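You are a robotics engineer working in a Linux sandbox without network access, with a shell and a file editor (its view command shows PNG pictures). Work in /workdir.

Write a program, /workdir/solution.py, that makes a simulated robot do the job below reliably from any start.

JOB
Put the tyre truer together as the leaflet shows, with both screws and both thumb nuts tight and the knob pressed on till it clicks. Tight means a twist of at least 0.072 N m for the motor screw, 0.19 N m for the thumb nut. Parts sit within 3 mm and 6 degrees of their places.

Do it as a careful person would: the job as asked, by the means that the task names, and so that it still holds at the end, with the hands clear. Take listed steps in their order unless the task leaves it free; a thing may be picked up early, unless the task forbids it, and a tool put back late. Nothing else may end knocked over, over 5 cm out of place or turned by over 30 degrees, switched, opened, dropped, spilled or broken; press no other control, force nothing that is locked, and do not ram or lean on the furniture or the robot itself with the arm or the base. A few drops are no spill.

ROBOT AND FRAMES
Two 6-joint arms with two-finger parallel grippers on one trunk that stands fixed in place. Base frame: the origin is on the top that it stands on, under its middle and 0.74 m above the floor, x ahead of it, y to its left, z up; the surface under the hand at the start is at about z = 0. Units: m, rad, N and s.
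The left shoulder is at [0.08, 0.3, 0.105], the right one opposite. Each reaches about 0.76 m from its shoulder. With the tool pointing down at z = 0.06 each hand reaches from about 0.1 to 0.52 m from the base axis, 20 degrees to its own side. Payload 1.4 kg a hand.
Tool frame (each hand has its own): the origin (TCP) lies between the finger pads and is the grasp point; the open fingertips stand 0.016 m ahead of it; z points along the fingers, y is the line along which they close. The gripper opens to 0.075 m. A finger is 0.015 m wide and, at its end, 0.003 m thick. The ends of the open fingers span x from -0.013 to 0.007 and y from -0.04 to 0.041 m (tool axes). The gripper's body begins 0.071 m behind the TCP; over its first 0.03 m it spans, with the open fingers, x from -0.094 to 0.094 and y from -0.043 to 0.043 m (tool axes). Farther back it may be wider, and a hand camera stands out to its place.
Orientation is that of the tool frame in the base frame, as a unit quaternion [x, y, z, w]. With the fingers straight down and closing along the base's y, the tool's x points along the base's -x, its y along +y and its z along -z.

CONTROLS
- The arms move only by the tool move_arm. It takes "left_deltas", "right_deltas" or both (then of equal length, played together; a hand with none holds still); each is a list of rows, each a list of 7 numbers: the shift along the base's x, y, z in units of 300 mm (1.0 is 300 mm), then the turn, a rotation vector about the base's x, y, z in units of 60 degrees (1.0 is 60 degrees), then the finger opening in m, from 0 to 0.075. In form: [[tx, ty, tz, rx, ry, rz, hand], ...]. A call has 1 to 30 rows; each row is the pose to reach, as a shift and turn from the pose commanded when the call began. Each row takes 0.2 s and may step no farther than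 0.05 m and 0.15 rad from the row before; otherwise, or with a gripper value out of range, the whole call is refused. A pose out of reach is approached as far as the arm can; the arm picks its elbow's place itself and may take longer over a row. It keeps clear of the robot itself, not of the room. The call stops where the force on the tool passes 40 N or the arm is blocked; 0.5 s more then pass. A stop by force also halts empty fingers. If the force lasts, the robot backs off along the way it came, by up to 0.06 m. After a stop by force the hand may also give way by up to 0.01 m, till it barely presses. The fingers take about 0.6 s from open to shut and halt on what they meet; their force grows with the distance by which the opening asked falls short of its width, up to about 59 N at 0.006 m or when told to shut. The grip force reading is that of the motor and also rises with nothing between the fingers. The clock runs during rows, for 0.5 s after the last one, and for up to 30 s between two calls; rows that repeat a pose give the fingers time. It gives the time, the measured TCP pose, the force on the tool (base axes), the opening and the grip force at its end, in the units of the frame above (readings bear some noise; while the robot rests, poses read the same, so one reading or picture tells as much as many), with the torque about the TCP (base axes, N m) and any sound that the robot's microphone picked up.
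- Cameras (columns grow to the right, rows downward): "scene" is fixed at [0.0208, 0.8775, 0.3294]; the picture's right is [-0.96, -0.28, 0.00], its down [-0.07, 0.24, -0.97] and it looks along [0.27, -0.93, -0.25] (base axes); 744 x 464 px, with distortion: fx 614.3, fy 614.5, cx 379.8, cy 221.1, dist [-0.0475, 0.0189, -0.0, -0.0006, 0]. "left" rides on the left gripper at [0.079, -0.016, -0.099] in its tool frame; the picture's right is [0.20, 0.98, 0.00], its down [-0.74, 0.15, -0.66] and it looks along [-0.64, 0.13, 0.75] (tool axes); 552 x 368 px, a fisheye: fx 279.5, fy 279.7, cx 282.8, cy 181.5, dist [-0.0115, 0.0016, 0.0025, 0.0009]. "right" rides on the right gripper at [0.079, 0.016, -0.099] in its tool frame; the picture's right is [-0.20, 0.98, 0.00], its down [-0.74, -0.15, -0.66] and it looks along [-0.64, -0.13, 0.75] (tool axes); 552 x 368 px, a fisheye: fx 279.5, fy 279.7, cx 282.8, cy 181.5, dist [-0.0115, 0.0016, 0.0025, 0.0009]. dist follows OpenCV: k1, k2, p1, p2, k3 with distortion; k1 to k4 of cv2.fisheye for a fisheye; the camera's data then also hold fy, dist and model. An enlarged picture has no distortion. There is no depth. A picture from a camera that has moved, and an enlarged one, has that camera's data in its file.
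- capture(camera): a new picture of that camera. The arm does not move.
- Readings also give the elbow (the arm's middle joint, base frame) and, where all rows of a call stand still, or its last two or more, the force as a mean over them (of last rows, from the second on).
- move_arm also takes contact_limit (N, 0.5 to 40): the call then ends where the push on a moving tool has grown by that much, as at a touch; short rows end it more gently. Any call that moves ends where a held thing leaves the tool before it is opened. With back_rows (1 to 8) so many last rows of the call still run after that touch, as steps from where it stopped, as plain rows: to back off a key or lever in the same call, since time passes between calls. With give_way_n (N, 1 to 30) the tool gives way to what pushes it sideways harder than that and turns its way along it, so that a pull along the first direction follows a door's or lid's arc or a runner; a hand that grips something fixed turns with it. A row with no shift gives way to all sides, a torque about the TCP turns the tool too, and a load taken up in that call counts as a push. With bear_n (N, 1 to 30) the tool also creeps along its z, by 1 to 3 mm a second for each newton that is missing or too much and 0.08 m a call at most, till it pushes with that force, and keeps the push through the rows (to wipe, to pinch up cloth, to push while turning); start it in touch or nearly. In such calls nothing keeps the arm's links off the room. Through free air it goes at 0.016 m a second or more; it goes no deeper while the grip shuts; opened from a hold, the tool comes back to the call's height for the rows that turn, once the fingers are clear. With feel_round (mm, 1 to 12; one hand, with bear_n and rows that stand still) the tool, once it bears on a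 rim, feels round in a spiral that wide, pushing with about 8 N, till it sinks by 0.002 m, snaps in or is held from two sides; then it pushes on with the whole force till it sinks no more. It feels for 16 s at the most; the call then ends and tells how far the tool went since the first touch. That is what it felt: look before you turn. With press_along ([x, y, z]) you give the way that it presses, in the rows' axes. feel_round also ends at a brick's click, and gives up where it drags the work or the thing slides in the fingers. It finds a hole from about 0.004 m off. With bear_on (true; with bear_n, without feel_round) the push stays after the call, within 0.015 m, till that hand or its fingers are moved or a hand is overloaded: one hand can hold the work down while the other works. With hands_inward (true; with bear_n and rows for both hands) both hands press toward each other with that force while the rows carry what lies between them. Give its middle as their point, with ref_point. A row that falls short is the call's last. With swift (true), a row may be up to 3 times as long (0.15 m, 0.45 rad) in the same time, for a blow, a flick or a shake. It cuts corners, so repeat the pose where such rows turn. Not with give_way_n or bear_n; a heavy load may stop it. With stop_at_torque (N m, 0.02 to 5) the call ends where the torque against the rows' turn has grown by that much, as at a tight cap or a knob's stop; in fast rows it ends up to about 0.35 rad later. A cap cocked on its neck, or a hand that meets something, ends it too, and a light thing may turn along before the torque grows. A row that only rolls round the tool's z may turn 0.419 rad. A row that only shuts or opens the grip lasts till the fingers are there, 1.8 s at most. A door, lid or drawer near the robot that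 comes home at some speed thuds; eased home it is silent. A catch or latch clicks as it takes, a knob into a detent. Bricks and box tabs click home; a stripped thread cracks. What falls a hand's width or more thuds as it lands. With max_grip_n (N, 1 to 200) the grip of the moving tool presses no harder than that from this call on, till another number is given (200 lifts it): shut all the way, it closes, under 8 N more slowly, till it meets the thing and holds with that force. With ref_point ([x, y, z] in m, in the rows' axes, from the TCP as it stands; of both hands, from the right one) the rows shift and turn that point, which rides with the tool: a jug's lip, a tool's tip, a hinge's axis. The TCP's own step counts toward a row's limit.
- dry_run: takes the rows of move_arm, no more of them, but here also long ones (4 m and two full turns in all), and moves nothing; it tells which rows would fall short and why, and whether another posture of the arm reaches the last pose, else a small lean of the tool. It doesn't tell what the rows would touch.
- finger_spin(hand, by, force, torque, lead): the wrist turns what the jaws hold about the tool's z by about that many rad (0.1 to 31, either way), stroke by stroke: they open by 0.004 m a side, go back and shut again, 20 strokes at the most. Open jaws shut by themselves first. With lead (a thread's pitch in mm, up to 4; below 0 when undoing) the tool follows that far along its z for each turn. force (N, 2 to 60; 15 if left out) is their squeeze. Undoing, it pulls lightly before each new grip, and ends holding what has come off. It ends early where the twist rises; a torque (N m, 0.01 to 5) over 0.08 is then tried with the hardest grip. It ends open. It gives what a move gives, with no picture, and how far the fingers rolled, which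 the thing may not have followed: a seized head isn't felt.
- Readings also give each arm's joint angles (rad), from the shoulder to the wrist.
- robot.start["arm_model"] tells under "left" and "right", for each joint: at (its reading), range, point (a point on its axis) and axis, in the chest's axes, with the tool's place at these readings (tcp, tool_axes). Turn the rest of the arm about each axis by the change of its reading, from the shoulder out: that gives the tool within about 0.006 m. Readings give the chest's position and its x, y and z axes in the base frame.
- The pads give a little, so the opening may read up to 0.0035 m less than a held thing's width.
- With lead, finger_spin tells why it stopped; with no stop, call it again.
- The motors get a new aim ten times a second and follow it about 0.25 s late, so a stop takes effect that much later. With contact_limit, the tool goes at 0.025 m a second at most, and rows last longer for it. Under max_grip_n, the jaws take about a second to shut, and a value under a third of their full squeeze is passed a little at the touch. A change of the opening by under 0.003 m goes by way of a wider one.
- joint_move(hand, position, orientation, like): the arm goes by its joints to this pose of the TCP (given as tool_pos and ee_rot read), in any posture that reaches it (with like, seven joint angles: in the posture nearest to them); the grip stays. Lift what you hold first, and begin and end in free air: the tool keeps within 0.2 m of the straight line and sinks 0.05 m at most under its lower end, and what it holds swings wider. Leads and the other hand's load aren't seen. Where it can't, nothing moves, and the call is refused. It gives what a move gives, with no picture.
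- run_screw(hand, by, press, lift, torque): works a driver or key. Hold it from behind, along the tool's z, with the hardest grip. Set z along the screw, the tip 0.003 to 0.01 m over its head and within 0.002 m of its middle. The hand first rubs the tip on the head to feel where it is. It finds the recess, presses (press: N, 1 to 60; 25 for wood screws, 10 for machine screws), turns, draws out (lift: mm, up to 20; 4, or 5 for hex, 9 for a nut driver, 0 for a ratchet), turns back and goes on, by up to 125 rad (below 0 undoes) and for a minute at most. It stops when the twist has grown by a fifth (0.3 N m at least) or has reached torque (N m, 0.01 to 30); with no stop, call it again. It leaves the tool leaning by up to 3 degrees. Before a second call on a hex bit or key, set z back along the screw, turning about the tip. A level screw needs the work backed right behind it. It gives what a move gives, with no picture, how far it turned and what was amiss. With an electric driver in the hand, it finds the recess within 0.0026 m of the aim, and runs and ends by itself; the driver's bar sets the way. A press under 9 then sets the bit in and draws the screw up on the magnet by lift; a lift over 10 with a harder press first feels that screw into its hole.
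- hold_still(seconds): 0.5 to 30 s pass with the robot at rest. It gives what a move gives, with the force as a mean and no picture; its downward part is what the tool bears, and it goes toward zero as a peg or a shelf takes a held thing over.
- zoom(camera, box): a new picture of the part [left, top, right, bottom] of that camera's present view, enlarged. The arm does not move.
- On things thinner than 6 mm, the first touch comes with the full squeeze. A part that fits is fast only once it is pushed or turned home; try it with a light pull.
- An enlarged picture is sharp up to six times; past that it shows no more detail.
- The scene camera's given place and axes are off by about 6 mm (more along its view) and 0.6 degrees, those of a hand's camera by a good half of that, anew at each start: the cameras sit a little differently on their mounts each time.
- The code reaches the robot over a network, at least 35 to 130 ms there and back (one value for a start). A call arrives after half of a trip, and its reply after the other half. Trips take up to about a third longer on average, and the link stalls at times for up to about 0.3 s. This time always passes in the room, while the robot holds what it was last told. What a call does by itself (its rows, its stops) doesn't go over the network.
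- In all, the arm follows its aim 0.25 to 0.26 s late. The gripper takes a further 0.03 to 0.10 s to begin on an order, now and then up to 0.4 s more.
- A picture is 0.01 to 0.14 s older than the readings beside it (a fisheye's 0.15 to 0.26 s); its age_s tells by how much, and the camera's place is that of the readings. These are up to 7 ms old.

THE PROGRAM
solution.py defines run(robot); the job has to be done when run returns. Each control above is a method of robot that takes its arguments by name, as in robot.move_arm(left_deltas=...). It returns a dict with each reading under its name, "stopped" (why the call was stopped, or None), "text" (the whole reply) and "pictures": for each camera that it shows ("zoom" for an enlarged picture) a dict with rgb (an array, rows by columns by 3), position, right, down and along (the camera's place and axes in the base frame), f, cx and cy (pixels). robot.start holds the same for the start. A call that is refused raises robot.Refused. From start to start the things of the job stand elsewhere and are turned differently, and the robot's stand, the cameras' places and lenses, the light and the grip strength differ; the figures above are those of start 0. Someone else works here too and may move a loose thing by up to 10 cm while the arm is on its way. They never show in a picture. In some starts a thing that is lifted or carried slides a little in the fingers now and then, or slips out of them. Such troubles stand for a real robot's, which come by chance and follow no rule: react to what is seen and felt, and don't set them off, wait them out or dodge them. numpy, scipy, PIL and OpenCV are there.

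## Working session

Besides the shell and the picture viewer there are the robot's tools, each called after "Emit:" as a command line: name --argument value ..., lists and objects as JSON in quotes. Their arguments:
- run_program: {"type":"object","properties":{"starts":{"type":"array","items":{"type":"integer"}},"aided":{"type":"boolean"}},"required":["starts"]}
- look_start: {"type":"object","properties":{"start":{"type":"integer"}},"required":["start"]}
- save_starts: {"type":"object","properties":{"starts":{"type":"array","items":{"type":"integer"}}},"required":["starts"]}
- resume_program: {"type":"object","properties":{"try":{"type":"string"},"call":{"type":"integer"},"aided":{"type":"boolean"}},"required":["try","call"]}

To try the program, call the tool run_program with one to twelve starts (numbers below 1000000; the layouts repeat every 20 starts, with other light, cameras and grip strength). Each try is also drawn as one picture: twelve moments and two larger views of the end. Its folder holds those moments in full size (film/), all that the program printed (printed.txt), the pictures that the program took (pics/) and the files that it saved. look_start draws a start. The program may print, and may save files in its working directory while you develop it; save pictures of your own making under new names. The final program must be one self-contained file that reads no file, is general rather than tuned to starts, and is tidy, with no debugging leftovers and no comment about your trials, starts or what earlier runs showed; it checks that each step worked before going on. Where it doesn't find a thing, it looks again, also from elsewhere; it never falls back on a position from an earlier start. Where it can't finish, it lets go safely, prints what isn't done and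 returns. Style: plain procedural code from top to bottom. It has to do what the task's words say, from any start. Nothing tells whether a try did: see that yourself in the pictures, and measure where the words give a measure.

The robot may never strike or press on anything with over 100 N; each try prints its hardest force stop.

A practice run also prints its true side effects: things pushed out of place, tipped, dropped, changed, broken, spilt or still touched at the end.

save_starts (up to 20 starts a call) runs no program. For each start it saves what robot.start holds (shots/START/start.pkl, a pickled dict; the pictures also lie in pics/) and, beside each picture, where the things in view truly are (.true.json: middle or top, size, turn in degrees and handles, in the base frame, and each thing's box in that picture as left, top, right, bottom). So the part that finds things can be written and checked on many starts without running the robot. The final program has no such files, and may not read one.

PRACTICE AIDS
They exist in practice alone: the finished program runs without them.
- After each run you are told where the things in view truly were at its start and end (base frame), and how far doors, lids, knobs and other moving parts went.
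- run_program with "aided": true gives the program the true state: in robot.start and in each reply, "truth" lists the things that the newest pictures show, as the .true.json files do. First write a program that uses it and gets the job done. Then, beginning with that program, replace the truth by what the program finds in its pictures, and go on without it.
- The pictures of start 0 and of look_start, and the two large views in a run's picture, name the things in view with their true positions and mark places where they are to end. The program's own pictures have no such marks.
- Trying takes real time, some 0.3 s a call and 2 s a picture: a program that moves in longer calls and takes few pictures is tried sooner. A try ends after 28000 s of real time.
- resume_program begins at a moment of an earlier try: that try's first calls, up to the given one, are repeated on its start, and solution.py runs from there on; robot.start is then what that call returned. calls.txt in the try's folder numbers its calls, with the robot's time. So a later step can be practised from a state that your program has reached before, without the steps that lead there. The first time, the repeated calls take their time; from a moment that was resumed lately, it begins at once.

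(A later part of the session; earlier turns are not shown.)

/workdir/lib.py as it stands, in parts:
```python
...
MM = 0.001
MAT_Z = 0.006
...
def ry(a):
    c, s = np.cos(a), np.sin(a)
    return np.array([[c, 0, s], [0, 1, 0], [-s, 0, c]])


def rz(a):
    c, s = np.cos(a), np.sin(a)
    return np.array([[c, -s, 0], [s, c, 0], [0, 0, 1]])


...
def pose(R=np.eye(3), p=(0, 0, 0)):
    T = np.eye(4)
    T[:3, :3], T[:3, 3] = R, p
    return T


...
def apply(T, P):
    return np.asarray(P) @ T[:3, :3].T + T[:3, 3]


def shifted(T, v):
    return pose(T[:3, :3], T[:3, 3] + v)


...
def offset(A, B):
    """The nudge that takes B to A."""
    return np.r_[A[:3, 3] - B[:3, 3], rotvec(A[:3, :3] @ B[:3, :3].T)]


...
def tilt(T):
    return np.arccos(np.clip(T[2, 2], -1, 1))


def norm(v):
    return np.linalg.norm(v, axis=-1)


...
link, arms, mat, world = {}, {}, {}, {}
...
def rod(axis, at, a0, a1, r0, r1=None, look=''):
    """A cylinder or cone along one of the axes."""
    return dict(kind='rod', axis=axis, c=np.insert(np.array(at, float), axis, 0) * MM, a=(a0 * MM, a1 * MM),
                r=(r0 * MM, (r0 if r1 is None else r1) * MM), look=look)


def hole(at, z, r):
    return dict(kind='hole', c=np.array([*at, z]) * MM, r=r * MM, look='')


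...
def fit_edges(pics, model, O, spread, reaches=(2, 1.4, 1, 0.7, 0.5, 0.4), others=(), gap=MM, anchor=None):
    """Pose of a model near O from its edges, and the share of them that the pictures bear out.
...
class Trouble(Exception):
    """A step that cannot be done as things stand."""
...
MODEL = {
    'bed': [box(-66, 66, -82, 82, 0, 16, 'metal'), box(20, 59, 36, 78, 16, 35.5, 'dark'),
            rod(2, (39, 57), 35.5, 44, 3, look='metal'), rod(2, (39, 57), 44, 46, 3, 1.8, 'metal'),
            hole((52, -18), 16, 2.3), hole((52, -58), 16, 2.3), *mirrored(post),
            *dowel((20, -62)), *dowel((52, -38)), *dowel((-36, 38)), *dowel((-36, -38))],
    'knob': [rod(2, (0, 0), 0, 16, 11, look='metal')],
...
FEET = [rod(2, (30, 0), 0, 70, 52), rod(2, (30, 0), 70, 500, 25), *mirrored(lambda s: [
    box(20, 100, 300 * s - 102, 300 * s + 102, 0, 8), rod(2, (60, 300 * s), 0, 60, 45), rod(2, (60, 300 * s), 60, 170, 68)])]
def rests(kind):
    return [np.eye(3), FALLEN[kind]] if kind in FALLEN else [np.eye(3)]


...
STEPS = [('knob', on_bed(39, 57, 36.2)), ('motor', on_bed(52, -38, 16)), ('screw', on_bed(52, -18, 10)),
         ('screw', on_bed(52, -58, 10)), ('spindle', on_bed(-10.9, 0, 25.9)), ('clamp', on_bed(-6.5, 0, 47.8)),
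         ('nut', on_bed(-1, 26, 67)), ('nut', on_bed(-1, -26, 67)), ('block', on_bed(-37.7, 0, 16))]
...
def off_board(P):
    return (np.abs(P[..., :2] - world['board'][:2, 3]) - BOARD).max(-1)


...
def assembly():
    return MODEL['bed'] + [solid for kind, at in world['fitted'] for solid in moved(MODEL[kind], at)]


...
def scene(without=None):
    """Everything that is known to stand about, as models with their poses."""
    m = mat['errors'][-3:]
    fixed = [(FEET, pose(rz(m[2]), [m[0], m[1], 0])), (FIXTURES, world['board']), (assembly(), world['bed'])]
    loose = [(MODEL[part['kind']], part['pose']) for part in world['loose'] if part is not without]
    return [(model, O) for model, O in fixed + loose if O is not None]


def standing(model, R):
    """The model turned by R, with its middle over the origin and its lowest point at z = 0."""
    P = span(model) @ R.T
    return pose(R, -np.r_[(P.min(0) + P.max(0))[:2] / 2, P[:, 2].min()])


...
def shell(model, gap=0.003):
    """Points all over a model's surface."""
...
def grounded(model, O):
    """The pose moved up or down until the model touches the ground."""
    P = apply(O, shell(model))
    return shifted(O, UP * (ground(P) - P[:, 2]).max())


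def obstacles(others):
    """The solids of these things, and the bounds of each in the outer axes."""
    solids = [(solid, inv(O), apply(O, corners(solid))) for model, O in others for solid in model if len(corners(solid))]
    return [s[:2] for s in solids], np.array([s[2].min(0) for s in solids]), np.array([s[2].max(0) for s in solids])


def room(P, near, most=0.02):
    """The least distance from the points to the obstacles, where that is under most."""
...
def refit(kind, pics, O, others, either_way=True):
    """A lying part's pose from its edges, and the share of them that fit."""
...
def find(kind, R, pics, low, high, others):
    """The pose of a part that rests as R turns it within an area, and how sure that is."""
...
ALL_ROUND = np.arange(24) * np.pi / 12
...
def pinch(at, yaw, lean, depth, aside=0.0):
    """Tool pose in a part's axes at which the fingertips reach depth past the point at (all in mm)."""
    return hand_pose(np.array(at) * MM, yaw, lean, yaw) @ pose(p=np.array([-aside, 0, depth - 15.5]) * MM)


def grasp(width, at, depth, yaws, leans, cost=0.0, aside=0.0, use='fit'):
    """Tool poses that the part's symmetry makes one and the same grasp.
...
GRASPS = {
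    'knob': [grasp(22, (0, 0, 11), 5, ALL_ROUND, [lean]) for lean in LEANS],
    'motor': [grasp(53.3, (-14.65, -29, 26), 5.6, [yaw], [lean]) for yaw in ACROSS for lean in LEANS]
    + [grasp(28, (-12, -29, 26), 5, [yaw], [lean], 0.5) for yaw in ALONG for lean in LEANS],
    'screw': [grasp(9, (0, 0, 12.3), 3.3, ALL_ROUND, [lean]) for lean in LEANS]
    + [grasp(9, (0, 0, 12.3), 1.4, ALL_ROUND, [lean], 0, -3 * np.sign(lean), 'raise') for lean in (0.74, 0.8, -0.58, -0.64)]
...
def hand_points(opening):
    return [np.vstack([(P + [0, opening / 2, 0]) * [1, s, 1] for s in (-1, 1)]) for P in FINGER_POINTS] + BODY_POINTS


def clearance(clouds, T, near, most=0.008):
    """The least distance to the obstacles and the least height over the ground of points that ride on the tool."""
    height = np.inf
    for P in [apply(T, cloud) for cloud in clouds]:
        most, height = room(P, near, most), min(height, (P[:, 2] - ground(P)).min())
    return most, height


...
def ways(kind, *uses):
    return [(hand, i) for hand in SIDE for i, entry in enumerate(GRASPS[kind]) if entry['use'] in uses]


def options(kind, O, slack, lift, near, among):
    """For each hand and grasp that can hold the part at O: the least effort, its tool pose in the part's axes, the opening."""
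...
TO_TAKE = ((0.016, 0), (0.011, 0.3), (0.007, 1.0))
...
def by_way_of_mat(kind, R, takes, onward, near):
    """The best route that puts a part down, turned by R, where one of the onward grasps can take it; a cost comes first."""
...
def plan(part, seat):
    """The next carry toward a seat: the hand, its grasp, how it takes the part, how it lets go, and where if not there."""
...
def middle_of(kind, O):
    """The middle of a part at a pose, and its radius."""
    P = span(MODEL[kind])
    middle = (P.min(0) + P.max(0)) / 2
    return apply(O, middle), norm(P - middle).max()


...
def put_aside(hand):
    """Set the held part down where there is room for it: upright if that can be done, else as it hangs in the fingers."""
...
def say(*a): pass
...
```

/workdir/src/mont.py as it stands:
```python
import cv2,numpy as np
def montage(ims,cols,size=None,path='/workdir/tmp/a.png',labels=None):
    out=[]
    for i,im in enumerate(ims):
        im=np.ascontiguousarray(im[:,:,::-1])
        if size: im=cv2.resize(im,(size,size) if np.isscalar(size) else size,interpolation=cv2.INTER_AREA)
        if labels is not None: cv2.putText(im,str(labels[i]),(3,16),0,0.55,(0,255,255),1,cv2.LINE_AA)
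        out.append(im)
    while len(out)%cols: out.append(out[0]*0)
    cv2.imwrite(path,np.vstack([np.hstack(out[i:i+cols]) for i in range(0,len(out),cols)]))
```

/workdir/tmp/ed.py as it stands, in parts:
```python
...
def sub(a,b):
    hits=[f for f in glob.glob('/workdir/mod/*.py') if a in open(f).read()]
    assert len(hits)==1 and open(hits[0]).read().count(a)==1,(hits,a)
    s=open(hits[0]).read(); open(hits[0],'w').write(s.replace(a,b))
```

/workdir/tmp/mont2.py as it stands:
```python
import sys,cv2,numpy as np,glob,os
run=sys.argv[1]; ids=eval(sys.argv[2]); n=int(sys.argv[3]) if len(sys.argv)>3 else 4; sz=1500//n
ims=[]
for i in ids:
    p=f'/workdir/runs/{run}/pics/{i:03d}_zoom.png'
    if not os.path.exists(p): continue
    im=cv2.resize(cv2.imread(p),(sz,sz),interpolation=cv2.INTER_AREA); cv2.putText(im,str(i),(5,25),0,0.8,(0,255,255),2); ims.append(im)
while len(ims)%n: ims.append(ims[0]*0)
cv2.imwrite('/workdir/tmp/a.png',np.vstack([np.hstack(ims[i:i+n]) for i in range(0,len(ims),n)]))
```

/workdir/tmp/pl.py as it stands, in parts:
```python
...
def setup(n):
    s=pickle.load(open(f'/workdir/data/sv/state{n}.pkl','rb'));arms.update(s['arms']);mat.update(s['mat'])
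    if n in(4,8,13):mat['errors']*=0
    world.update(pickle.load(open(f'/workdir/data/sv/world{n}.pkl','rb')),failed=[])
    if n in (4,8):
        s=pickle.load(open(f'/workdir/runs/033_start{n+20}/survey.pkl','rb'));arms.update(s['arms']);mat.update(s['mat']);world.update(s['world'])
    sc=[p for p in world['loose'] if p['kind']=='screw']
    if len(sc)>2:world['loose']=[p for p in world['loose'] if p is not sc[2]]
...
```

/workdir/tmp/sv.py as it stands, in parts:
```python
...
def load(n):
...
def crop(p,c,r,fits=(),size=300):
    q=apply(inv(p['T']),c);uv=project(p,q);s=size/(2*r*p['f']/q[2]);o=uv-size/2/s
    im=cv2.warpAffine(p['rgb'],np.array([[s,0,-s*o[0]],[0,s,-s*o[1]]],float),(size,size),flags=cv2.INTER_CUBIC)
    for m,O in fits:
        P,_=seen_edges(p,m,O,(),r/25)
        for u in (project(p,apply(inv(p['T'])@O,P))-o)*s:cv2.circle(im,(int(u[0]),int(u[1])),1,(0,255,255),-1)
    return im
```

```bash
cd /workdir; for d in runs/03[3689]_* runs/04[0-7]_*; do f=$d/log.txt; [ -f $f ] || f=$d/printed.txt; s=$(grep -a -h -o "the [a-z]* slipped in the fingers" $f 2>/dev/null | awk '{print $2}' | tr '\n' ' '); [ -n "$s" ] && echo "$(basename $d): $s"; done; nproc; free -g; df -h /workdir | tail -1
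```

```text
036_start34: knob 
038_start0: knob motor screw screw spindle clamp nut nut block 
038_start1: knob motor screw screw spindle nut nut block 
038_start10: screw 
038_start11: screw screw 
038_start12: screw screw 
038_start2: knob motor screw screw spindle clamp nut nut block 
038_start3: knob motor screw screw spindle clamp nut nut block 
038_start5: knob motor screw screw clamp nut nut block 
038_start9: screw screw 
039_start40: motor block 
039_start42: clamp 
039_start51: nut 
040_start77: motor 
041_start62: motor nut 
041_start70: block 
042_start117: clamp clamp 
046_start101: block 
046_start108: nut 
046_start122: clamp nut 
046_start94: block 
047_start113: nut 
047_start123: clamp nut 
2
               total        used        free      shared  buff/cache   available
Mem:               3           0           3           0           0           3
Swap:              0           0           0
/dev/vda        252G  8.3G   73G  11% /
```

```bash
cd /workdir; ls runs/047_start113/pics | grep zoom.png | sort -n | tail -1; python - <<'E'
import json,glob,os
fs=sorted(glob.glob('runs/047_start113/pics/*_zoom.json'),key=lambda f:int(os.path.basename(f).split('_')[0]))
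out=[]
for f in fs[-160:]:
    j=json.load(open(f))
    if j['f']>900: out.append((int(os.path.basename(f).split('_')[0]),j['f'],j['position']))
print(out)
E
grep -n "" runs/047_start113/calls.txt | sed -n '1,6p'; cat tmp/sv.py | head -40; cat build.py; cat final.py
```

```text
1381_zoom.png
[(1179, 1328.9, [0.1741, -0.1286, 0.0848]), (1233, 1481.9, [0.1374, 0.0323, 0.1768]), (1381, 1465.4, [0.1383, -0.075, 0.1647])]
1:1 1.6 s move_arm
2:2 3.0 s move_arm
3:3 5.0 s move_arm
4:4 5.1 s zoom
5:5 5.3 s zoom
6:6 7.1 s move_arm
import sys;sys.path.insert(0,'/workdir');sys.path.insert(0,'/workdir/src')
from lib import *
import lib,pickle,json,time
from mont import montage
np.set_printoptions(precision=2, suppress=True, linewidth=200)
def load(n):
    L=pickle.load(open(f'/workdir/data/sv/{n}.pkl','rb'));s=pickle.load(open(f'/workdir/data/sv/state{n}.pkl','rb'))
    arms.update(s['arms']);mat.update(s['mat'])
    for h in SIDE:
        d=np.median([t[0] for t in arms[h]['tips']],0);arms[h]['mount']=shifted(arms[h]['mount'],-d)
    F=finger_solids(OPEN)
    for p in L:
        p['fingers']=F
    world.update(board=pose(p=[*board_centre(L),MAT_Z]),bed=None,fitted=[],loose=[])
    return L
NAMES = {'truer motor': 'motor', 'wheel spindle': 'spindle', 'spindle clamp': 'clamp', 'abrasive block': 'block', 'motor screw': 'screw', 'thumb nut': 'nut', 'speed knob': 'knob', 'truer bed': 'bed','stubby screwdriver':'driver'}
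def truth(n):
    T=json.load(open(f'/workdir/shots/{n}/pics/000_scene.true.json'))['things']
    b=np.array([t for t in T if t['name']=='truer work board'][0]['centre'][:2])
    sh=world['board'][:2,3]-b
    out=[]
    for t in T:
        if t['name'] in NAMES:
            k=NAMES[t['name']];R=rz(np.radians(t['yaw']+(90 if k=='bed' else 0)));c=np.array(t['centre'][:2]+[t['foot_top_z'][0]])+np.r_[sh,0]
            out.append((k,pose(R,c+R@{'motor':[0.0046,0.0188,0],'block':[0,-0.002,0]}.get(k,[0,0,0])),t['tilt']))
    return out,b+sh,sh
PAL=np.array([(0,140,60),(200,160,110),(230,230,230),(40,40,40),(140,130,0),(255,255,0),(255,120,0),(220,0,0),(255,0,255),(0,0,160)],np.uint8)
def crop(p,c,r,fits=(),size=300):
    q=apply(inv(p['T']),c);uv=project(p,q);s=size/(2*r*p['f']/q[2]);o=uv-size/2/s
    im=cv2.warpAffine(p['rgb'],np.array([[s,0,-s*o[0]],[0,s,-s*o[1]]],float),(size,size),flags=cv2.INTER_CUBIC)
    for m,O in fits:
        P,_=seen_edges(p,m,O,(),r/25)
        for u in (project(p,apply(inv(p['T'])@O,P))-o)*s:cv2.circle(im,(int(u[0]),int(u[1])),1,(0,255,255),-1)
    return im
import sys,glob
src=''.join(open(p).read() for p in sorted(glob.glob('/workdir/mod/*.py')))
open('/workdir/lib.py','w').write(src+'\ndef say(*a): pass\ndef keep(*a): pass\ndef heading(T): return np.arctan2(T[1, 0], T[0, 0])\n')
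if len(sys.argv)>1:
    for e in sys.argv[1:]: src+='\n\n'+open(e).read()
    open('/workdir/solution.py','w').write(src)
import glob
src=''.join(open(p).read() for p in sorted(glob.glob('/workdir/mod/*.py')))
lines=[l for l in src.split('\n') if not l.rstrip().endswith('# dev')]
open('/workdir/solution.py','w').write('\n'.join(lines).rstrip('\n')+'\n')
```

```bash
cd /workdir; python - <<'E'
import json,glob,os
fs=sorted(glob.glob('runs/047_start113/pics/*_zoom.json'),key=lambda f:int(os.path.basename(f).split('_')[0]))
out=[]
for f in fs:
    j=json.load(open(f)); n=int(os.path.basename(f).split('_')[0])
    if j['f']>600 and n>850: out.append((n,j['f']))
print(out, len(fs))
E
```

```text
[(869, 1523.9), (874, 1445.7), (1025, 1593.6), (1029, 1368.8), (1179, 1328.9), (1233, 1481.9), (1381, 1465.4)] 611
```

```bash
cd /workdir; python tmp/mont2.py 047_start113 '[1025,1029,1179,1233,1381]' 3
```

```text
(no output)
```

View /workdir/tmp/a.png

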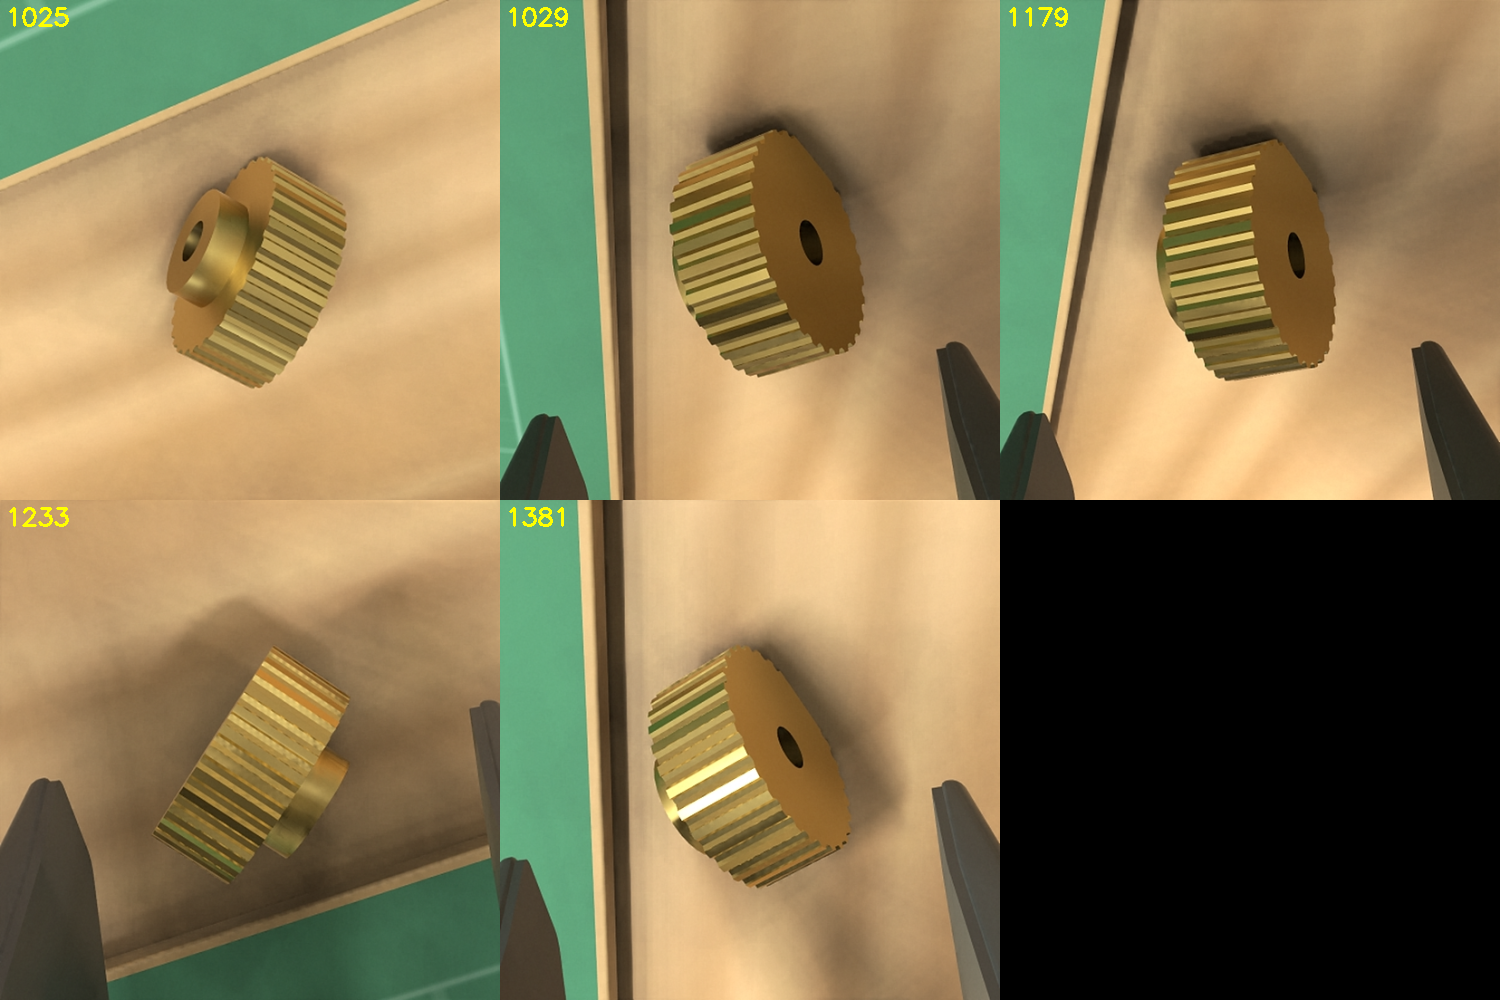

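```bash
cd /workdir/tmp; cat ed.py; cat > dim9.py <<'E'
from sv import *
setupd=pickle.load(open('/workdir/data/sv/state0.pkl','rb'));arms.update(setupd['arms']);mat.update(setupd['mat'])
world.update(board=None,bed=None,fitted=[],loose=[])
def rd(n):
    j=json.load(open(f'/workdir/runs/047_start113/pics/{n}_zoom.json'));u,_,v=np.linalg.svd(np.array([j['right'],j['down'],j['along']]).T)
    return dict(rgb=cv2.imread(f'/workdir/runs/047_start113/pics/{n}_zoom.png')[...,::-1].copy(),f=j['f'],cx=j['cx'],cy=j['cy'],T=pose(u@v,j['position']),hand='left',fingers=[])
def model(r=6.25,h=4,R=12.3,H=14.2): return [rod(2,(0,0),0,h,r,look='brass'),rod(2,(0,0),h,H,R,look='brass'),hole((0,0),H,2.5)]
ims=[];fits=[]
for n,uv in ((1025,(265,265)),(1029,(265,250)),(1179,(245,258)),(1233,(260,270)),(1381,(250,265))):
    p=rd(n);uv=np.array(uv)*552/500;d=p['T'][:3,:3]@np.r_[(uv-[p['cx'],p['cy']])/p['f'],1];best=(None,0)
    for z in (0.0,0.012,0.024):
      c=p['T'][:3,3]+d*(z-p['T'][2,3])/d[2]
      for yaw in np.arange(24)*np.pi/12:
        O=pose(rz(yaw)@ry(np.pi/2),c)@pose(p=[0,0,-0.008])
        best=max(best,fit_edges([p],model(),O,[.01,.01,.01,.1,.1,.2],np.geomspace(3,.4,12),(),.6*MM),key=lambda f:f[1])
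    print(n,best[1],best[0][:3,3]*1e3,best[0][:3,2]);fits.append((p,best[0]))
    ims.append(crop(p,apply(best[0],[0,0,.008]),.018,[(model(),best[0])],480))
for r in (5.5,5.75,6,6.25,6.5,6.75,7):
    print(r,[round(np.mean([fit_edges([p],model(r,h),O,[.01,.01,.01,.1,.1,.2],(1,.7,.5,.4,.4),(),.6*MM)[1] for p,O in fits]),3) for h in (3.5,4,4.25,4.5,4.75,5,5.5)])
ims.append(ims[0]*0)
cv2.imwrite('a.png',np.vstack([np.hstack(ims[:3]),np.hstack(ims[3:])])[...,::-1])
E
python dim9.py
```

```text
import glob
def sub(a,b):
    hits=[f for f in glob.glob('/workdir/mod/*.py') if a in open(f).read()]
    assert len(hits)==1 and open(hits[0]).read().count(a)==1,(hits,a)
    s=open(hits[0]).read(); open(hits[0],'w').write(s.replace(a,b))
1025 0.594306049822064 [142.29 -28.93  25.71] [ 0.84  0.53 -0.09]
1029 0.8666666666666667 [155.47 -12.4   12.31] [-0.82 -0.56  0.1 ]
1179 0.9061371841155235 [153.39 -11.09   8.8 ] [-0.82 -0.56  0.12]
1233 0.7052980132450332 [151.85   0.05  26.49] [-0.81 -0.58  0.06]
1381 0.9530685920577617 [158.54 -11.81  25.13] [-0.83 -0.55  0.08]
5.5 [np.float64(0.715), np.float64(0.779), np.float64(0.788), np.float64(0.789), np.float64(0.724), np.float64(0.706), np.float64(0.689)]
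5.75 [np.float64(0.717), np.float64(0.794), np.float64(0.795), np.float64(0.788), np.float64(0.725), np.float64(0.7), np.float64(0.692)]
6 [np.float64(0.72), np.float64(0.79), np.float64(0.798), np.float64(0.775), np.float64(0.712), np.float64(0.71), np.float64(0.701)]
6.25 [np.float64(0.72), np.float64(0.797), np.float64(0.806), np.float64(0.771), np.float64(0.724), np.float64(0.705), np.float64(0.706)]
6.5 [np.float64(0.736), np.float64(0.806), np.float64(0.786), np.float64(0.727), np.float64(0.667), np.float64(0.672), np.float64(0.702)]
6.75 [np.float64(0.719), np.float64(0.765), np.float64(0.741), np.float64(0.716), np.float64(0.657), np.float64(0.651), np.float64(0.662)]
7 [np.float64(0.674), np.float64(0.731), np.float64(0.731), np.float64(0.708), np.float64(0.652), np.float64(0.631), np.float64(0.639)]
```

View /workdir/tmp/a.png

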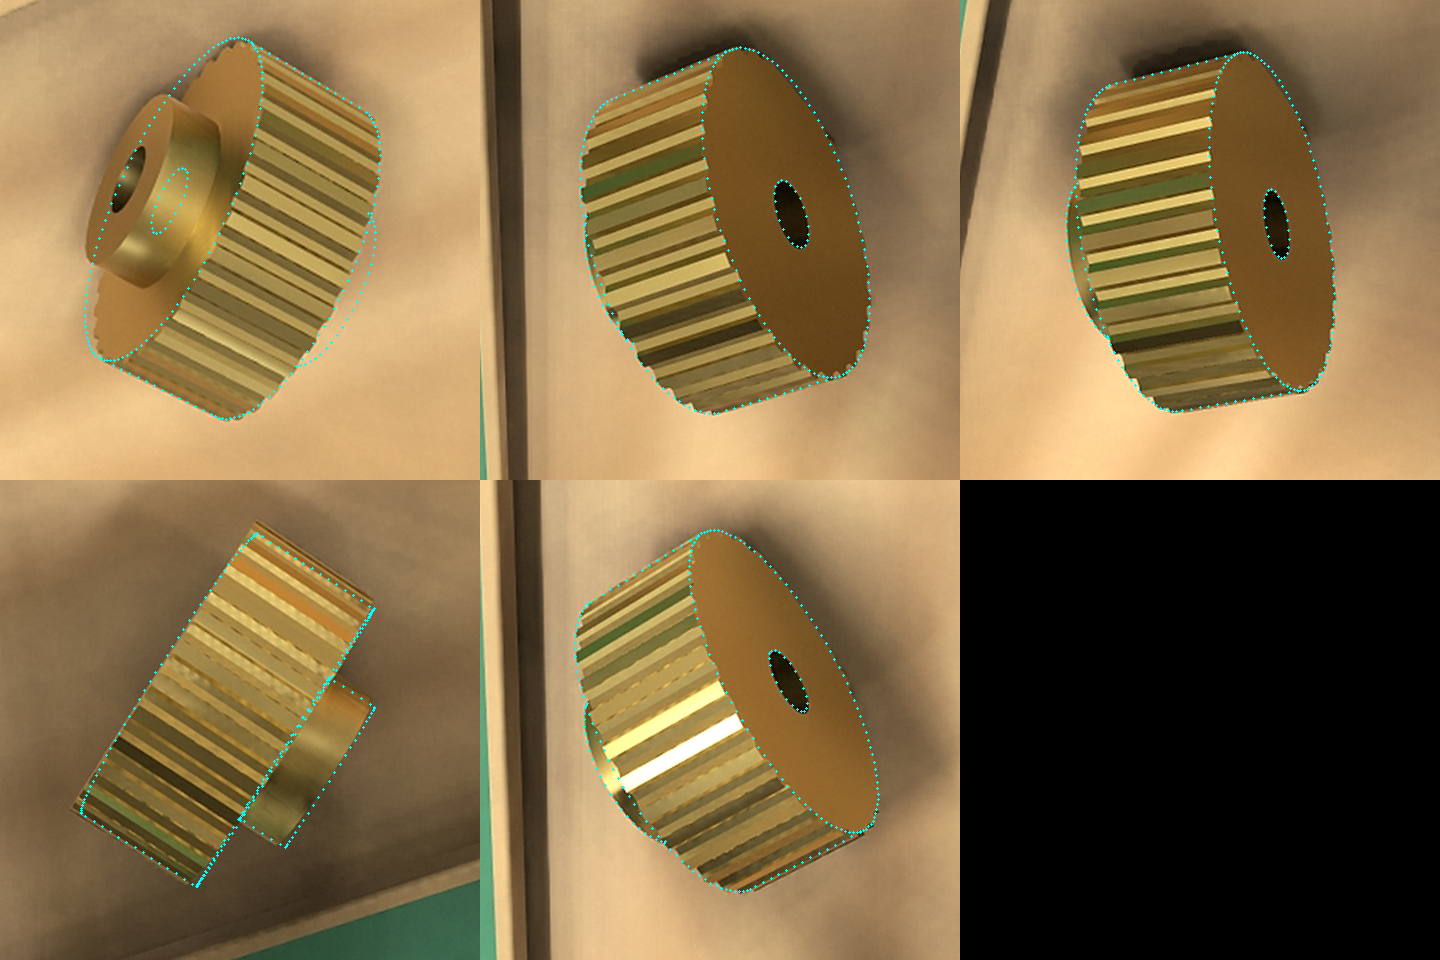

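```bash
cd /workdir/tmp; cat > e70.py <<'E'
from ed import sub
sub("""def hole(at, z, r):
    return dict(kind='hole', c=np.array([*at, z]) * MM, r=r * MM, look='')""",
"""def hole(at, z, r, facing=1):
    return dict(kind='hole', c=np.array([*at, z]) * MM, r=r * MM, facing=facing, look='')""")
sub("elif solid['kind'] == 'hole' and eye[2] > solid['c'][2]:","elif solid['kind'] == 'hole' and (eye[2] - solid['c'][2]) * solid['facing'] > 0:")
sub("""    'nut': [rod(2, (0, 0), 0, 4, 6, look='vague'), rod(2, (0, 0), 4, 14.2, 12.3, look='brass'), hole((0, 0), 14.2, 2.5)],
""","""    'nut': [rod(2, (0, 0), 0, 4, 6.25, look='brass'), rod(2, (0, 0), 4, 14.2, 12.3, look='brass'),
            hole((0, 0), 14.2, 2.5), hole((0, 0), 0, 2.5, -1)],
""")
sub("""# How a part lies when it has fallen over.
FALLEN = {'screw': ry(1.37), 'nut': ry(0.56)}""","""# The ways in which a part may lie when it has fallen over, from the nearest to upright on.
FALLEN = {'screw': [ry(1.37)], 'nut': [ry(0.57), ry(np.pi / 2), ry(np.pi)]}""")
sub("    return [np.eye(3), FALLEN[kind]] if kind in FALLEN else [np.eye(3)]","    return [np.eye(3), *FALLEN.get(kind, [])]")
sub("""    G = pose(FALLEN['screw'].T) @ pinch(FALLEN['screw'] @ [0, 0, 7.5], yaw, 0, 1.7)""","""    R = FALLEN['screw'][0]
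    G = pose(R.T) @ pinch(R @ [0, 0, 7.5], yaw, 0, 1.7)""")
sub("""    + [grasp(24.6, (0, 0, 10), 3, ALL_ROUND, [lean], 0, 0, 'raise') for lean in (0.75, 0.45, -0.45, -0.6)],""",
"""    + [grasp(24.6, (0, 0, 10), 3, ALL_ROUND, [lean], 0, 0, 'raise') for lean in (0.75, 0.45, -0.45, -0.6)]
    + [grasp(24.6, (0, 0, 9), 3, ALL_ROUND, [lean], 0, 0, 'raise') for lean in (1, 1.2, -1, -1.2)]
    + [grasp(24.6, (0, 0, 9), 3, ALL_ROUND, [lean], 0, 0, 'shift') for lean in (1.57, 1.9, -1.57, -1.9)]
    + [grasp(24.6, (0, 0, 8), 1.5, ALL_ROUND, [lean], 0, 0, 'shift') for lean in (2.35, 2.45, -2.35, -2.45)],""")
sub("""    if best[0] == np.inf and kind in FALLEN and tilt(O) > 1:
        takes = options(kind, O, TO_TAKE, 0.014, near, ways(kind, 'shift'))
        if takes:
            best = by_way_of_mat(kind, FALLEN[kind], takes, dict.fromkeys(ways(kind, 'raise'), (0.5,)), near)
    if best[0] == np.inf:
        raise Trouble(f'no hand can bring the {kind} to its place')
    return best[1:]
""","""    if best[0] == np.inf and tilt(O) > 1:
        takes = options(kind, O, TO_TAKE, 0.014, near, ways(kind, 'raise', 'shift'))
        for R in FALLEN.get(kind, [])[:2]:
            if takes and best[0] == np.inf:
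                best = by_way_of_mat(kind, R, takes, dict.fromkeys(ways(kind, 'raise'), (0.5,)), near)
    return best[1:]
""")
sub("""    kind = part['kind']
    hand, i, (_, G, opening), (_, H, _), stage = plan(part, world['bed'] @ at)
""","""    kind, route = part['kind'], plan(part, world['bed'] @ at)
    if not route:
        return make_room(part)
    hand, i, (_, G, opening), (_, H, _), stage = route
""")
sub('''def carry(part, at):''','''def make_room(part):
    """Move the nearest loose part away from one that no hand can get at."""
    def apart(other):
        return room(apply(part['pose'], shell(MODEL[part['kind']])), obstacles([(MODEL[other['kind']], other['pose'])]), 0.1)

    for other in sorted((other for other in world['loose'] if other is not part and apart(other) < 0.06), key=apart):
        kind = other['kind']
        takes = options(kind, other['pose'], TO_TAKE, 0.025, obstacles(scene(other)), ways(kind, 'fit', 'shift'))
        if takes:
            (hand, i), (_, G, opening) = min(takes.items(), key=lambda item: item[1][0])
            say('MAKE ROOM', kind, hand, i, apart(other) * 1e3)  # dev
            world['choice'] = kind, hand, i
            if take(hand, other, GRASPS[kind][i]['width'], G, opening):
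                put_aside(hand)
            world['choice'] = None
            return
    raise Trouble(f"no hand can bring the {part['kind']} to its place")


def carry(part, at):''')
sub("for R in rests(kind)[:1 + fallen]),","for R in rests(kind)[:1 + 2 * fallen]),")
E
python e70.py; cd ..; python build.py; cd tmp; cat > cov4.py <<'E'
from pl import *
N=int(sys.argv[2]); rest=FALLEN['nut'][int(sys.argv[3])]; bad=tot=0
for n in eval(sys.argv[1]):
    rng=np.random.default_rng(n); setup(n); t0=time.time(); line=f'{n:2d}'
    world['fitted']=list(STEPS[:7]); nuts=[p for p in world['loose'] if p['kind']=='nut']
    world['loose']=[p for p in world['loose'] if p['kind']=='block']+nuts[:1]; part=nuts[0]; seat=world['bed']@STEPS[7][1]
    near=obstacles(scene(part)); k=0
    while k<N:
        c=np.r_[rng.uniform(0.13,0.45),rng.uniform(-0.25,0.25),0]
        O=grounded(MODEL['nut'],shifted(standing(MODEL['nut'],rz(rng.uniform(0,7))@rest),c)); P=apply(O,shell(MODEL['nut']))
        if room(P,near)<0.012 or (off_board(P).max()>0 and off_board(P).min()<0): continue
        k+=1; part['pose']=O; res=''
        for j in range(5):
            r=plan(part,seat)
            if not r: res+='X';break
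            h,i,take,put,S=r; res+=f'{h[0]}{i}'
            if S is None:break
            res+=f'[{tilt(S):.1f}]'; part['pose']=S
        line+=' '+res; tot+=1
        if 'X' in res: bad+=1; line+=f'({O[0,3]:.3f},{O[1,3]:.3f} room{room(P,near,0.1)*1e3:.0f})'
    print(line,f'{time.time()-t0:.0f}s',flush=True)
print(bad,'of',tot)
E
(timeout 280 python cov4.py 'range(0,6)' 5 1 > c1.txt 2>&1 &) ; timeout 280 python cov4.py 'range(0,4)' 4 2 > c2.txt 2>&1; sleep 5; cat c1.txt c2.txt
```

```text
 0 X(0.334,-0.115 room79) X(0.135,0.157 room48) X(0.404,-0.233 room59) X(0.186,0.182 room82) 5s
 1 X(0.294,0.225 room14) X(0.434,-0.094 room24) X(0.139,0.127 room68) X(0.236,0.144 room17) 5s
 2 X(0.159,0.050 room89) X(0.333,0.234 room18) X(0.255,-0.156 room18) X(0.294,0.196 room30) 5s
 3 X(0.157,-0.132 room87) X(0.316,-0.203 room84) X(0.283,-0.170 room55) X(0.166,-0.054 room90) 5s
16 of 16
```

```bash
cd /workdir/tmp; cat c1.txt; cat > lean9.py <<'E'
from pl import *
setup(0); near=obstacles([(FEET,np.eye(4))])
for name,R in (('up',np.eye(3)),('tilt',ry(.57)),('side',ry(np.pi/2)),('1.8',ry(1.8)),('1.9',ry(1.9)),('down',ry(np.pi))):
  for at,depth in ((10,3),(9,3),(8,1.5),(7,1.5),(9,1.5)):
    O=shifted(standing(MODEL['nut'],R),[0.3,0.1,MAT_Z]); ok=[]
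    for L in np.arange(-3.1,3.15,0.05):
        for roll in (0,np.pi):
            T=O@pinch((0,0,at),roll,L,depth)
            if clearance(hand_points(0.036),T,near)[1]>MM: ok.append(round(L,2)); break
    ok=np.array(ok); cuts=np.nonzero(np.diff(ok)>0.06)[0]
    print(name,at,depth,[(float(s[0]),float(s[-1])) for s in np.split(ok,cuts+1)])
E
python lean9.py; cat c1.txt
```

```text
up 10 3 [(-0.75, 0.85)]
up 9 3 [(-0.7, 0.85)]
up 8 1.5 [(-0.7, 0.85)]
up 7 1.5 [(-0.7, 0.85)]
up 9 1.5 [(-0.75, 0.85)]
tilt 10 3 [(-1.3, 1.45)]
tilt 9 3 [(-1.3, 1.45)]
tilt 8 1.5 [(-1.3, 1.45)]
tilt 7 1.5 [(-1.3, 1.4)]
tilt 9 1.5 [(-1.3, 1.45)]
side 10 3 [(-2.3, -0.75), (0.9, 2.45)]
side 9 3 [(-2.3, -0.75), (0.9, 2.45)]
side 8 1.5 [(-2.35, -0.75), (0.85, 2.45)]
side 7 1.5 [(-2.35, -0.75), (0.85, 2.45)]
side 9 1.5 [(-2.35, -0.75), (0.85, 2.45)]
1.8 10 3 [(-2.55, -0.95), (1.1, 2.65)]
1.8 9 3 [(-2.55, -0.95), (1.1, 2.7)]
1.8 8 1.5 [(-2.55, -0.95), (1.1, 2.7)]
1.8 7 1.5 [(-2.55, -0.95), (1.1, 2.7)]
1.8 9 1.5 [(-2.55, -0.95), (1.1, 2.7)]
1.9 10 3 [(-2.65, -1.05), (1.2, 2.75)]
1.9 9 3 [(-2.65, -1.05), (1.2, 2.8)]
1.9 8 1.5 [(-2.65, -1.05), (1.2, 2.8)]
1.9 7 1.5 [(-2.65, -1.05), (1.2, 2.8)]
1.9 9 1.5 [(-2.65, -1.05), (1.2, 2.8)]Traceback (most recent call last):
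  File "/workdir/tmp/lean9.py", line 11, in <module>
    print(name,at,depth,[(float(s[0]),float(s[-1])) for s in np.split(ok,cuts+1)])
                                ~^^^
IndexError: index 0 is out of bounds for axis 0 with size 0
```

```bash
cd /workdir/tmp; sed -i 's/for at,depth in ((10,3),(9,3),(8,1.5),(7,1.5),(9,1.5))/for at,depth in ((8,1.5),(7,1.5),(6,1.5),(6,0.5))/; s/for name,R in ((.up.,np.eye(3)),(.tilt.,ry(.57)),/for name,R in (/' lean9.py; python lean9.py; sleep 60; cat c1.txt; ps aux | grep cov4 | head
```

```text
side 8 1.5 [(-2.35, -0.75), (0.85, 2.45)]
side 7 1.5 [(-2.35, -0.75), (0.85, 2.45)]
side 6 1.5 [(-2.35, -0.75), (0.85, 2.45)]
side 6 0.5 [(-2.35, -0.75), (0.85, 2.45)]
1.8 8 1.5 [(-2.55, -0.95), (1.1, 2.7)]
1.8 7 1.5 [(-2.55, -0.95), (1.1, 2.7)]
1.8 6 1.5 [(-2.55, -0.95), (1.1, 2.7)]
1.8 6 0.5 [(-2.6, -0.95), (1.1, 2.7)]
1.9 8 1.5 [(-2.65, -1.05), (1.2, 2.8)]
1.9 7 1.5 [(-2.65, -1.05), (1.2, 2.8)]
1.9 6 1.5 [(-2.65, -1.05), (1.2, 2.8)]
1.9 6 0.5 [(-2.7, -1.05), (1.15, 2.8)]
down 8 1.5 [(-3.1, -2.55), (2.65, 3.1)]
down 7 1.5 [(-3.1, -2.3), (2.45, 3.1)]
down 6 1.5 [(-3.1, -2.3), (2.4, 3.1)]
down 6 0.5 [(-3.1, -2.3), (2.4, 3.1)]
 0 l14[0.6]l3 l11[0.6]l3 r11[0.6]l4 l13[0.6]l4 r12[0.6]r3 69s
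agent     4968  0.0  0.0   7696  3232 ?        S    14:07   0:00 timeout 280 python cov4.py range(0,6) 5 1
agent     5020  0.0  0.0   4320  2636 ?        S    14:09   0:00 grep cov4
```

```bash
cd /workdir/tmp; pkill -f cov4.py; cat > e71.py <<'E'
from ed import sub
sub("""    + [grasp(24.6, (0, 0, 8), 1.5, ALL_ROUND, [lean], 0, 0, 'shift') for lean in (2.35, 2.45, -2.35, -2.45)],""",
"""    + [grasp(24.6, (0, 0, 7), 1.5, ALL_ROUND, [lean], 0, 0, 'shift') for lean in (2.6, -2.45)],""")
sub("""        for R in FALLEN.get(kind, [])[:2]:
            if takes and best[0] == np.inf:
                best = by_way_of_mat(kind, R, takes, dict.fromkeys(ways(kind, 'raise'), (0.5,)), near)
""","""        for angle in HALFWAY.get(kind, ()):
            if takes and best[0] == np.inf and tilt(O) - angle < 1.4:
                best = by_way_of_mat(kind, ry(angle), takes, dict.fromkeys(ways(kind, 'raise'), (0.5,)), near)
""")
sub("""TO_TAKE = ((0.016, 0), (0.011, 0.3), (0.007, 1.0))
""","""# How much wider than the part the jaws may stand to take it, and the cost of that.
TO_TAKE = ((0.016, 0), (0.011, 0.3), (0.007, 1.0))
# Tilts at which a fallen part may be put down when no hand can stand it up in one go.
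HALFWAY = {'screw': (1.37,), 'nut': (0.57, np.pi / 2, 1.82)}
""")
E
python e71.py; cd ..; python build.py; cd tmp; (timeout 500 python cov4.py 'range(1,7)' 5 1 > c1.txt 2>&1 &) ; timeout 500 python cov4.py 'range(0,4)' 3 2 > c2.txt 2>&1; cat c1.txt c2.txt
```

```text
 1 l18[1.6]l14[0.6]l10[0.0]r0 r17[1.6]r14[0.6]r1 l17[1.6]l14[0.6]l10[0.0]r0 l14[0.6]l10[0.0]r0 r14[0.6]r2 112s
 2 r13[0.6]r4 l11[0.6]l3 r13[0.6]r4 l12[0.6]l3 l14[0.6]l3 81s
 3 r11[0.6]r2 r13[0.6]r2 r11[0.6]r2 r13[0.6]r2 r14[0.6]r1 59s
 4 l12[0.6]r0 l13[0.6]l8[0.0]r0 l13[0.6]r2 l17[1.6]r13[0.6]r5 l12[0.6]l8[0.0]r0 72s
 5 r11[0.6]l2 r12[0.6]l2 l13[0.6]l2 r13[0.6]l2 r13[0.6]l2 36s
 0 r20[1.8]r14[0.6]r4 l20[1.8]l12[0.6]l3 r20[1.8]r14[0.6]r4 102s
 1 l20[1.8]l12[0.6]l3 r20[1.8]r14[0.6]r2 l20[1.8]l12[0.6]l3 111s
 2 l20[1.8]l12[0.6]l3 l20[1.8]l12[0.6]l3 r20[1.8]r12[0.6]r3 85s
 3 r20[1.8]r12[0.6]r1 r20[1.8]r12[0.6]r1 r20[1.8]r12[0.6]r1 87s
0 of 12
```

```bash
cd /workdir/tmp; cat > rest9.py <<'E'
from sv import *
import glob
s=pickle.load(open('/workdir/data/sv/state0.pkl','rb'));arms.update(s['arms']);mat.update(s['mat']);mat['errors']*=0
OLD=[rod(2,(0,0),0,4,6,look='vague'),rod(2,(0,0),4,14.2,12.3,look='brass'),hole((0,0),14.2,2.5)]
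def pics(d):
    f=open(d+'/pics.pkl','rb')
    while True:
        try: yield pickle.load(f)
        except EOFError: return
def fixm(m):
    for q in m:
        if q['kind']=='hole': q.setdefault('facing',1)
    return m
for d in sorted(sum((glob.glob('/workdir/runs/'+g) for g in sys.argv[1].split(',')),[])):
    line=d.split('/')[-1]; last=None; dh=[]; ds=[]
    for q in pics(d):
        if not q['fits'] or len(q['fits'][0][0]) not in (3,4) or q['fits'][0][0][1].get('look')!='brass': last=None; continue
        q['rgb']=cv2.imdecode(q['png'],1); world.update(pickle.loads(q['world'])); arms[q['hand']]['mount']=q['mount']; O=q['fits'][0][1]
        if q['tag']=='look' and last!='look':
            part=min((p for p in world['loose'] if p['kind']=='nut'),key=lambda p:norm(p['pose'][:3,3]-O[:3,3])); others=scene(part); mid=middle_of('nut',O)[0][:2]
            arms[q['hand']].pop('green',None)
            sh=refit('nut',[q],O,others,True)[1]; r=[]
            for R in rests('nut'):
                g=find('nut',R,[q],mid-.012,mid+.012,others)[0]
                r.append(0 if g is None else refit('nut',[q],g,others)[1])
            line+=f' | t{tilt(O):.1f} {sh:.2f}: '+' '.join(f'{x:.2f}' for x in r)+(' !!!' if max(r)>sh+0.03 else '')
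        elif q['tag'] in('hand','seat'):
            oth=[(assembly(),world['bed'])]
            sp=[.002,.001,.0005,.02,.05,.02] if q['tag']=='hand' else [.0003,.0003,.003,0,0,0]
            a,b=[fit_edges([q],m,O,sp,(1,.7,.5,.4),oth,.57*MM) for m in (OLD,MODEL['nut'])]
            (dh if q['tag']=='hand' else ds).append(np.r_[norm(offset(a[0],b[0])[:3])*1e3,b[1]-a[1]])
        last=q['tag']
    print(line,'hand',dh and (np.max(dh,0)[0].round(2),np.min(dh,0)[1].round(2)),'seat',ds and (np.max(ds,0)[0].round(2),np.min(ds,0)[1].round(2)),flush=True)
E
(timeout 500 python rest9.py '040_*' > c1.txt 2>&1 &) ; timeout 500 python rest9.py '041_*,042_*' > c2.txt 2>&1; cat c1.txt c2.txt | sed 's/np.float64//g'
```

```text
Traceback (most recent call last):
  File "/workdir/tmp/rest9.py", line 16, in <module>
    for q in pics(d):
             ~~~~^^^
  File "/workdir/tmp/rest9.py", line 6, in pics
    f=open(d+'/pics.pkl','rb')
FileNotFoundError: [Errno 2] No such file or directory: '/workdir/runs/040_start54/pics.pkl'
Traceback (most recent call last):
  File "/workdir/tmp/rest9.py", line 16, in <module>
    for q in pics(d):
             ~~~~^^^
  File "/workdir/tmp/rest9.py", line 6, in pics
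    f=open(d+'/pics.pkl','rb')
FileNotFoundError: [Errno 2] No such file or directory: '/workdir/runs/041_start61/pics.pkl'
```

```bash
cd /workdir; ls runs/040_start54 runs/042_start75; ls -la runs/*/pics.pkl 2>/dev/null | tail -30; cat tmp/st.py | head -20; grep -l "pics.pkl" tmp/*.py | head; grep -a -A3 "PLAN nut" runs/042_start75/log.txt | head; ls runs/042_start75/pics | wc -l
```

```text
runs/040_start54:
calls.txt
film.png
log.txt
printed.txt
solution.py
step1.pkl
step2.pkl
step3.pkl
step4.pkl
step5.pkl
step6.pkl
step7.pkl
step8.pkl
step9.pkl
survey.pkl

runs/042_start75:
calls.txt
film.png
log.txt
printed.txt
solution.py
step1.pkl
step2.pkl
step3.pkl
step4.pkl
step5.pkl
step6.pkl
step7.pkl
step8.pkl
step9.pkl
survey.pkl
-rw-r--r-- 1 agent agent   916152 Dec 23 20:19 runs/024_start0/pics.pkl
-rw-r--r-- 1 agent agent 24730524 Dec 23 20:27 runs/025_start0/pics.pkl
-rw-r--r-- 1 agent agent  5495835 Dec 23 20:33 runs/026_start0/pics.pkl
-rw-r--r-- 1 agent agent 20150834 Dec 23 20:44 runs/027_start0/pics.pkl
-rw-r--r-- 1 agent agent 26032107 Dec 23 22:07 runs/031_start1/pics.pkl
-rw-r--r-- 1 agent agent 23138457 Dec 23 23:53 runs/032_start5/pics.pkl
-rw-r--r-- 1 agent agent 29689265 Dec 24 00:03 runs/032_start6/pics.pkl
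-rw-r--r-- 1 agent agent 39311127 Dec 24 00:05 runs/032_start8/pics.pkl
-rw-r--r-- 1 agent agent 39619552 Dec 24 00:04 runs/032_start9/pics.pkl
-rw-r--r-- 1 agent agent 27195377 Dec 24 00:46 runs/033_start27/pics.pkl
-rw-r--r-- 1 agent agent        0 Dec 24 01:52 runs/034_start27/pics.pkl
-rw-r--r-- 1 agent agent        0 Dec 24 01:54 runs/035_start24/pics.pkl
-rw-r--r-- 1 agent agent        0 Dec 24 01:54 runs/035_start27/pics.pkl
-rw-r--r-- 1 agent agent        0 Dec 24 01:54 runs/035_start28/pics.pkl
-rw-r--r-- 1 agent agent 11107479 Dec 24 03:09 runs/037_start0/pics.pkl
-rw-r--r-- 1 agent agent  9145207 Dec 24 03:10 runs/037_start1/pics.pkl
-rw-r--r-- 1 agent agent 14402806 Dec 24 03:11 runs/037_start10/pics.pkl
-rw-r--r-- 1 agent agent 13477539 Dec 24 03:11 runs/037_start11/pics.pkl
-rw-r--r-- 1 agent agent 15214710 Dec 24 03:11 runs/037_start12/pics.pkl
-rw-r--r-- 1 agent agent 11240398 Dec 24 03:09 runs/037_start2/pics.pkl
-rw-r--r-- 1 agent agent 11641527 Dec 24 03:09 runs/037_start3/pics.pkl
-rw-r--r-- 1 agent agent 11656292 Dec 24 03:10 runs/037_start5/pics.pkl
-rw-r--r-- 1 agent agent 40479032 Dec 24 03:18 runs/037_start9/pics.pkl
-rw-r--r-- 1 agent agent 31082828 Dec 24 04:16 runs/038_start0/pics.pkl
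-rw-r--r-- 1 agent agent 25877146 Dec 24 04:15 runs/038_start1/pics.pkl
-rw-r--r-- 1 agent agent 32854687 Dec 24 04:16 runs/038_start2/pics.pkl
-rw-r--r-- 1 agent agent 33882552 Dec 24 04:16 runs/038_start3/pics.pkl
-rw-r--r-- 1 agent agent 31501109 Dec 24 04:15 runs/038_start5/pics.pkl
-rw-r--r-- 1 agent agent 25792168 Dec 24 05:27 runs/039_start43/pics.pkl
-rw-r--r-- 1 agent agent        0 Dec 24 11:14 runs/044_start102/pics.pkl
import sys,glob,re,numpy as np
np.set_printoptions(precision=1,suppress=True,linewidth=200)
def vec(s): return np.array([float(x) for x in s.split()])
for run in sys.argv[2:]:
  for f in sorted(glob.glob(f'/workdir/runs/{run}_*/log.txt')):
    cur=None;step=0;out=[]
    for l in open(f):
        m=re.search(r'CHECKPOINT step(\d)',l)
        if m: step=int(m.group(1))
        m=re.search(r'strokes (\w+) ([\d.]+) lean ([\d.]+) yaw ([-\d.]+)',l)
        if m: cur=dict(step=step+1,head=m.groups(),err=[],n=0,gap=[],sg=[],lead=[]);out.append(cur)
        if cur is None: continue
        m=re.search(r'start \[([^\]]*)\] lead \[([^\]]*)\]',l)
        if m: cur['err'].append(vec(m.group(1)));cur['lead'].append(vec(m.group(2)))
        m=re.search(r'stroke \d+ .* gap ([\d.]+)',l)
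        if m: cur['n']+=1;cur['gap'].append(float(m.group(1)))
        m=re.search(r'snug \[.* gap ([-\d.]+)',l)
        if m: cur['sg'].append(float(m.group(1)))
    for c in out:
        if str(c['step']) in sys.argv[1] and c['err']:
tmp/bed1.py
tmp/rest1.py
tmp/rest9.py
tmp/show.py
1534 PLAN nut right 2 stage False t 883.1
1542   travel right z 0.11 to [ 461.7  -284.76   43.37] t 892.1
1548     look nut [ 0.29 -0.04  0.   -0.    0.   -0.  ] 0.74 True
1553     line up [ 0.11  2.29 -2.41  3.78  7.53 -3.32]
--
2192 PLAN nut right 0 stage False t 1176.1
2196   travel left z 0.13 to [250.   382.72 170.  ] t 1181.0
2199   travel right z 0.08 to [ 339.14 -161.29   43.5 ] t 1184.6
2205     look nut [ 0.29  0.19  0.   -0.   -0.   -0.  ] 0.72 True
0ls: cannot access 'runs/042_start75/pics': No such file or directory
```

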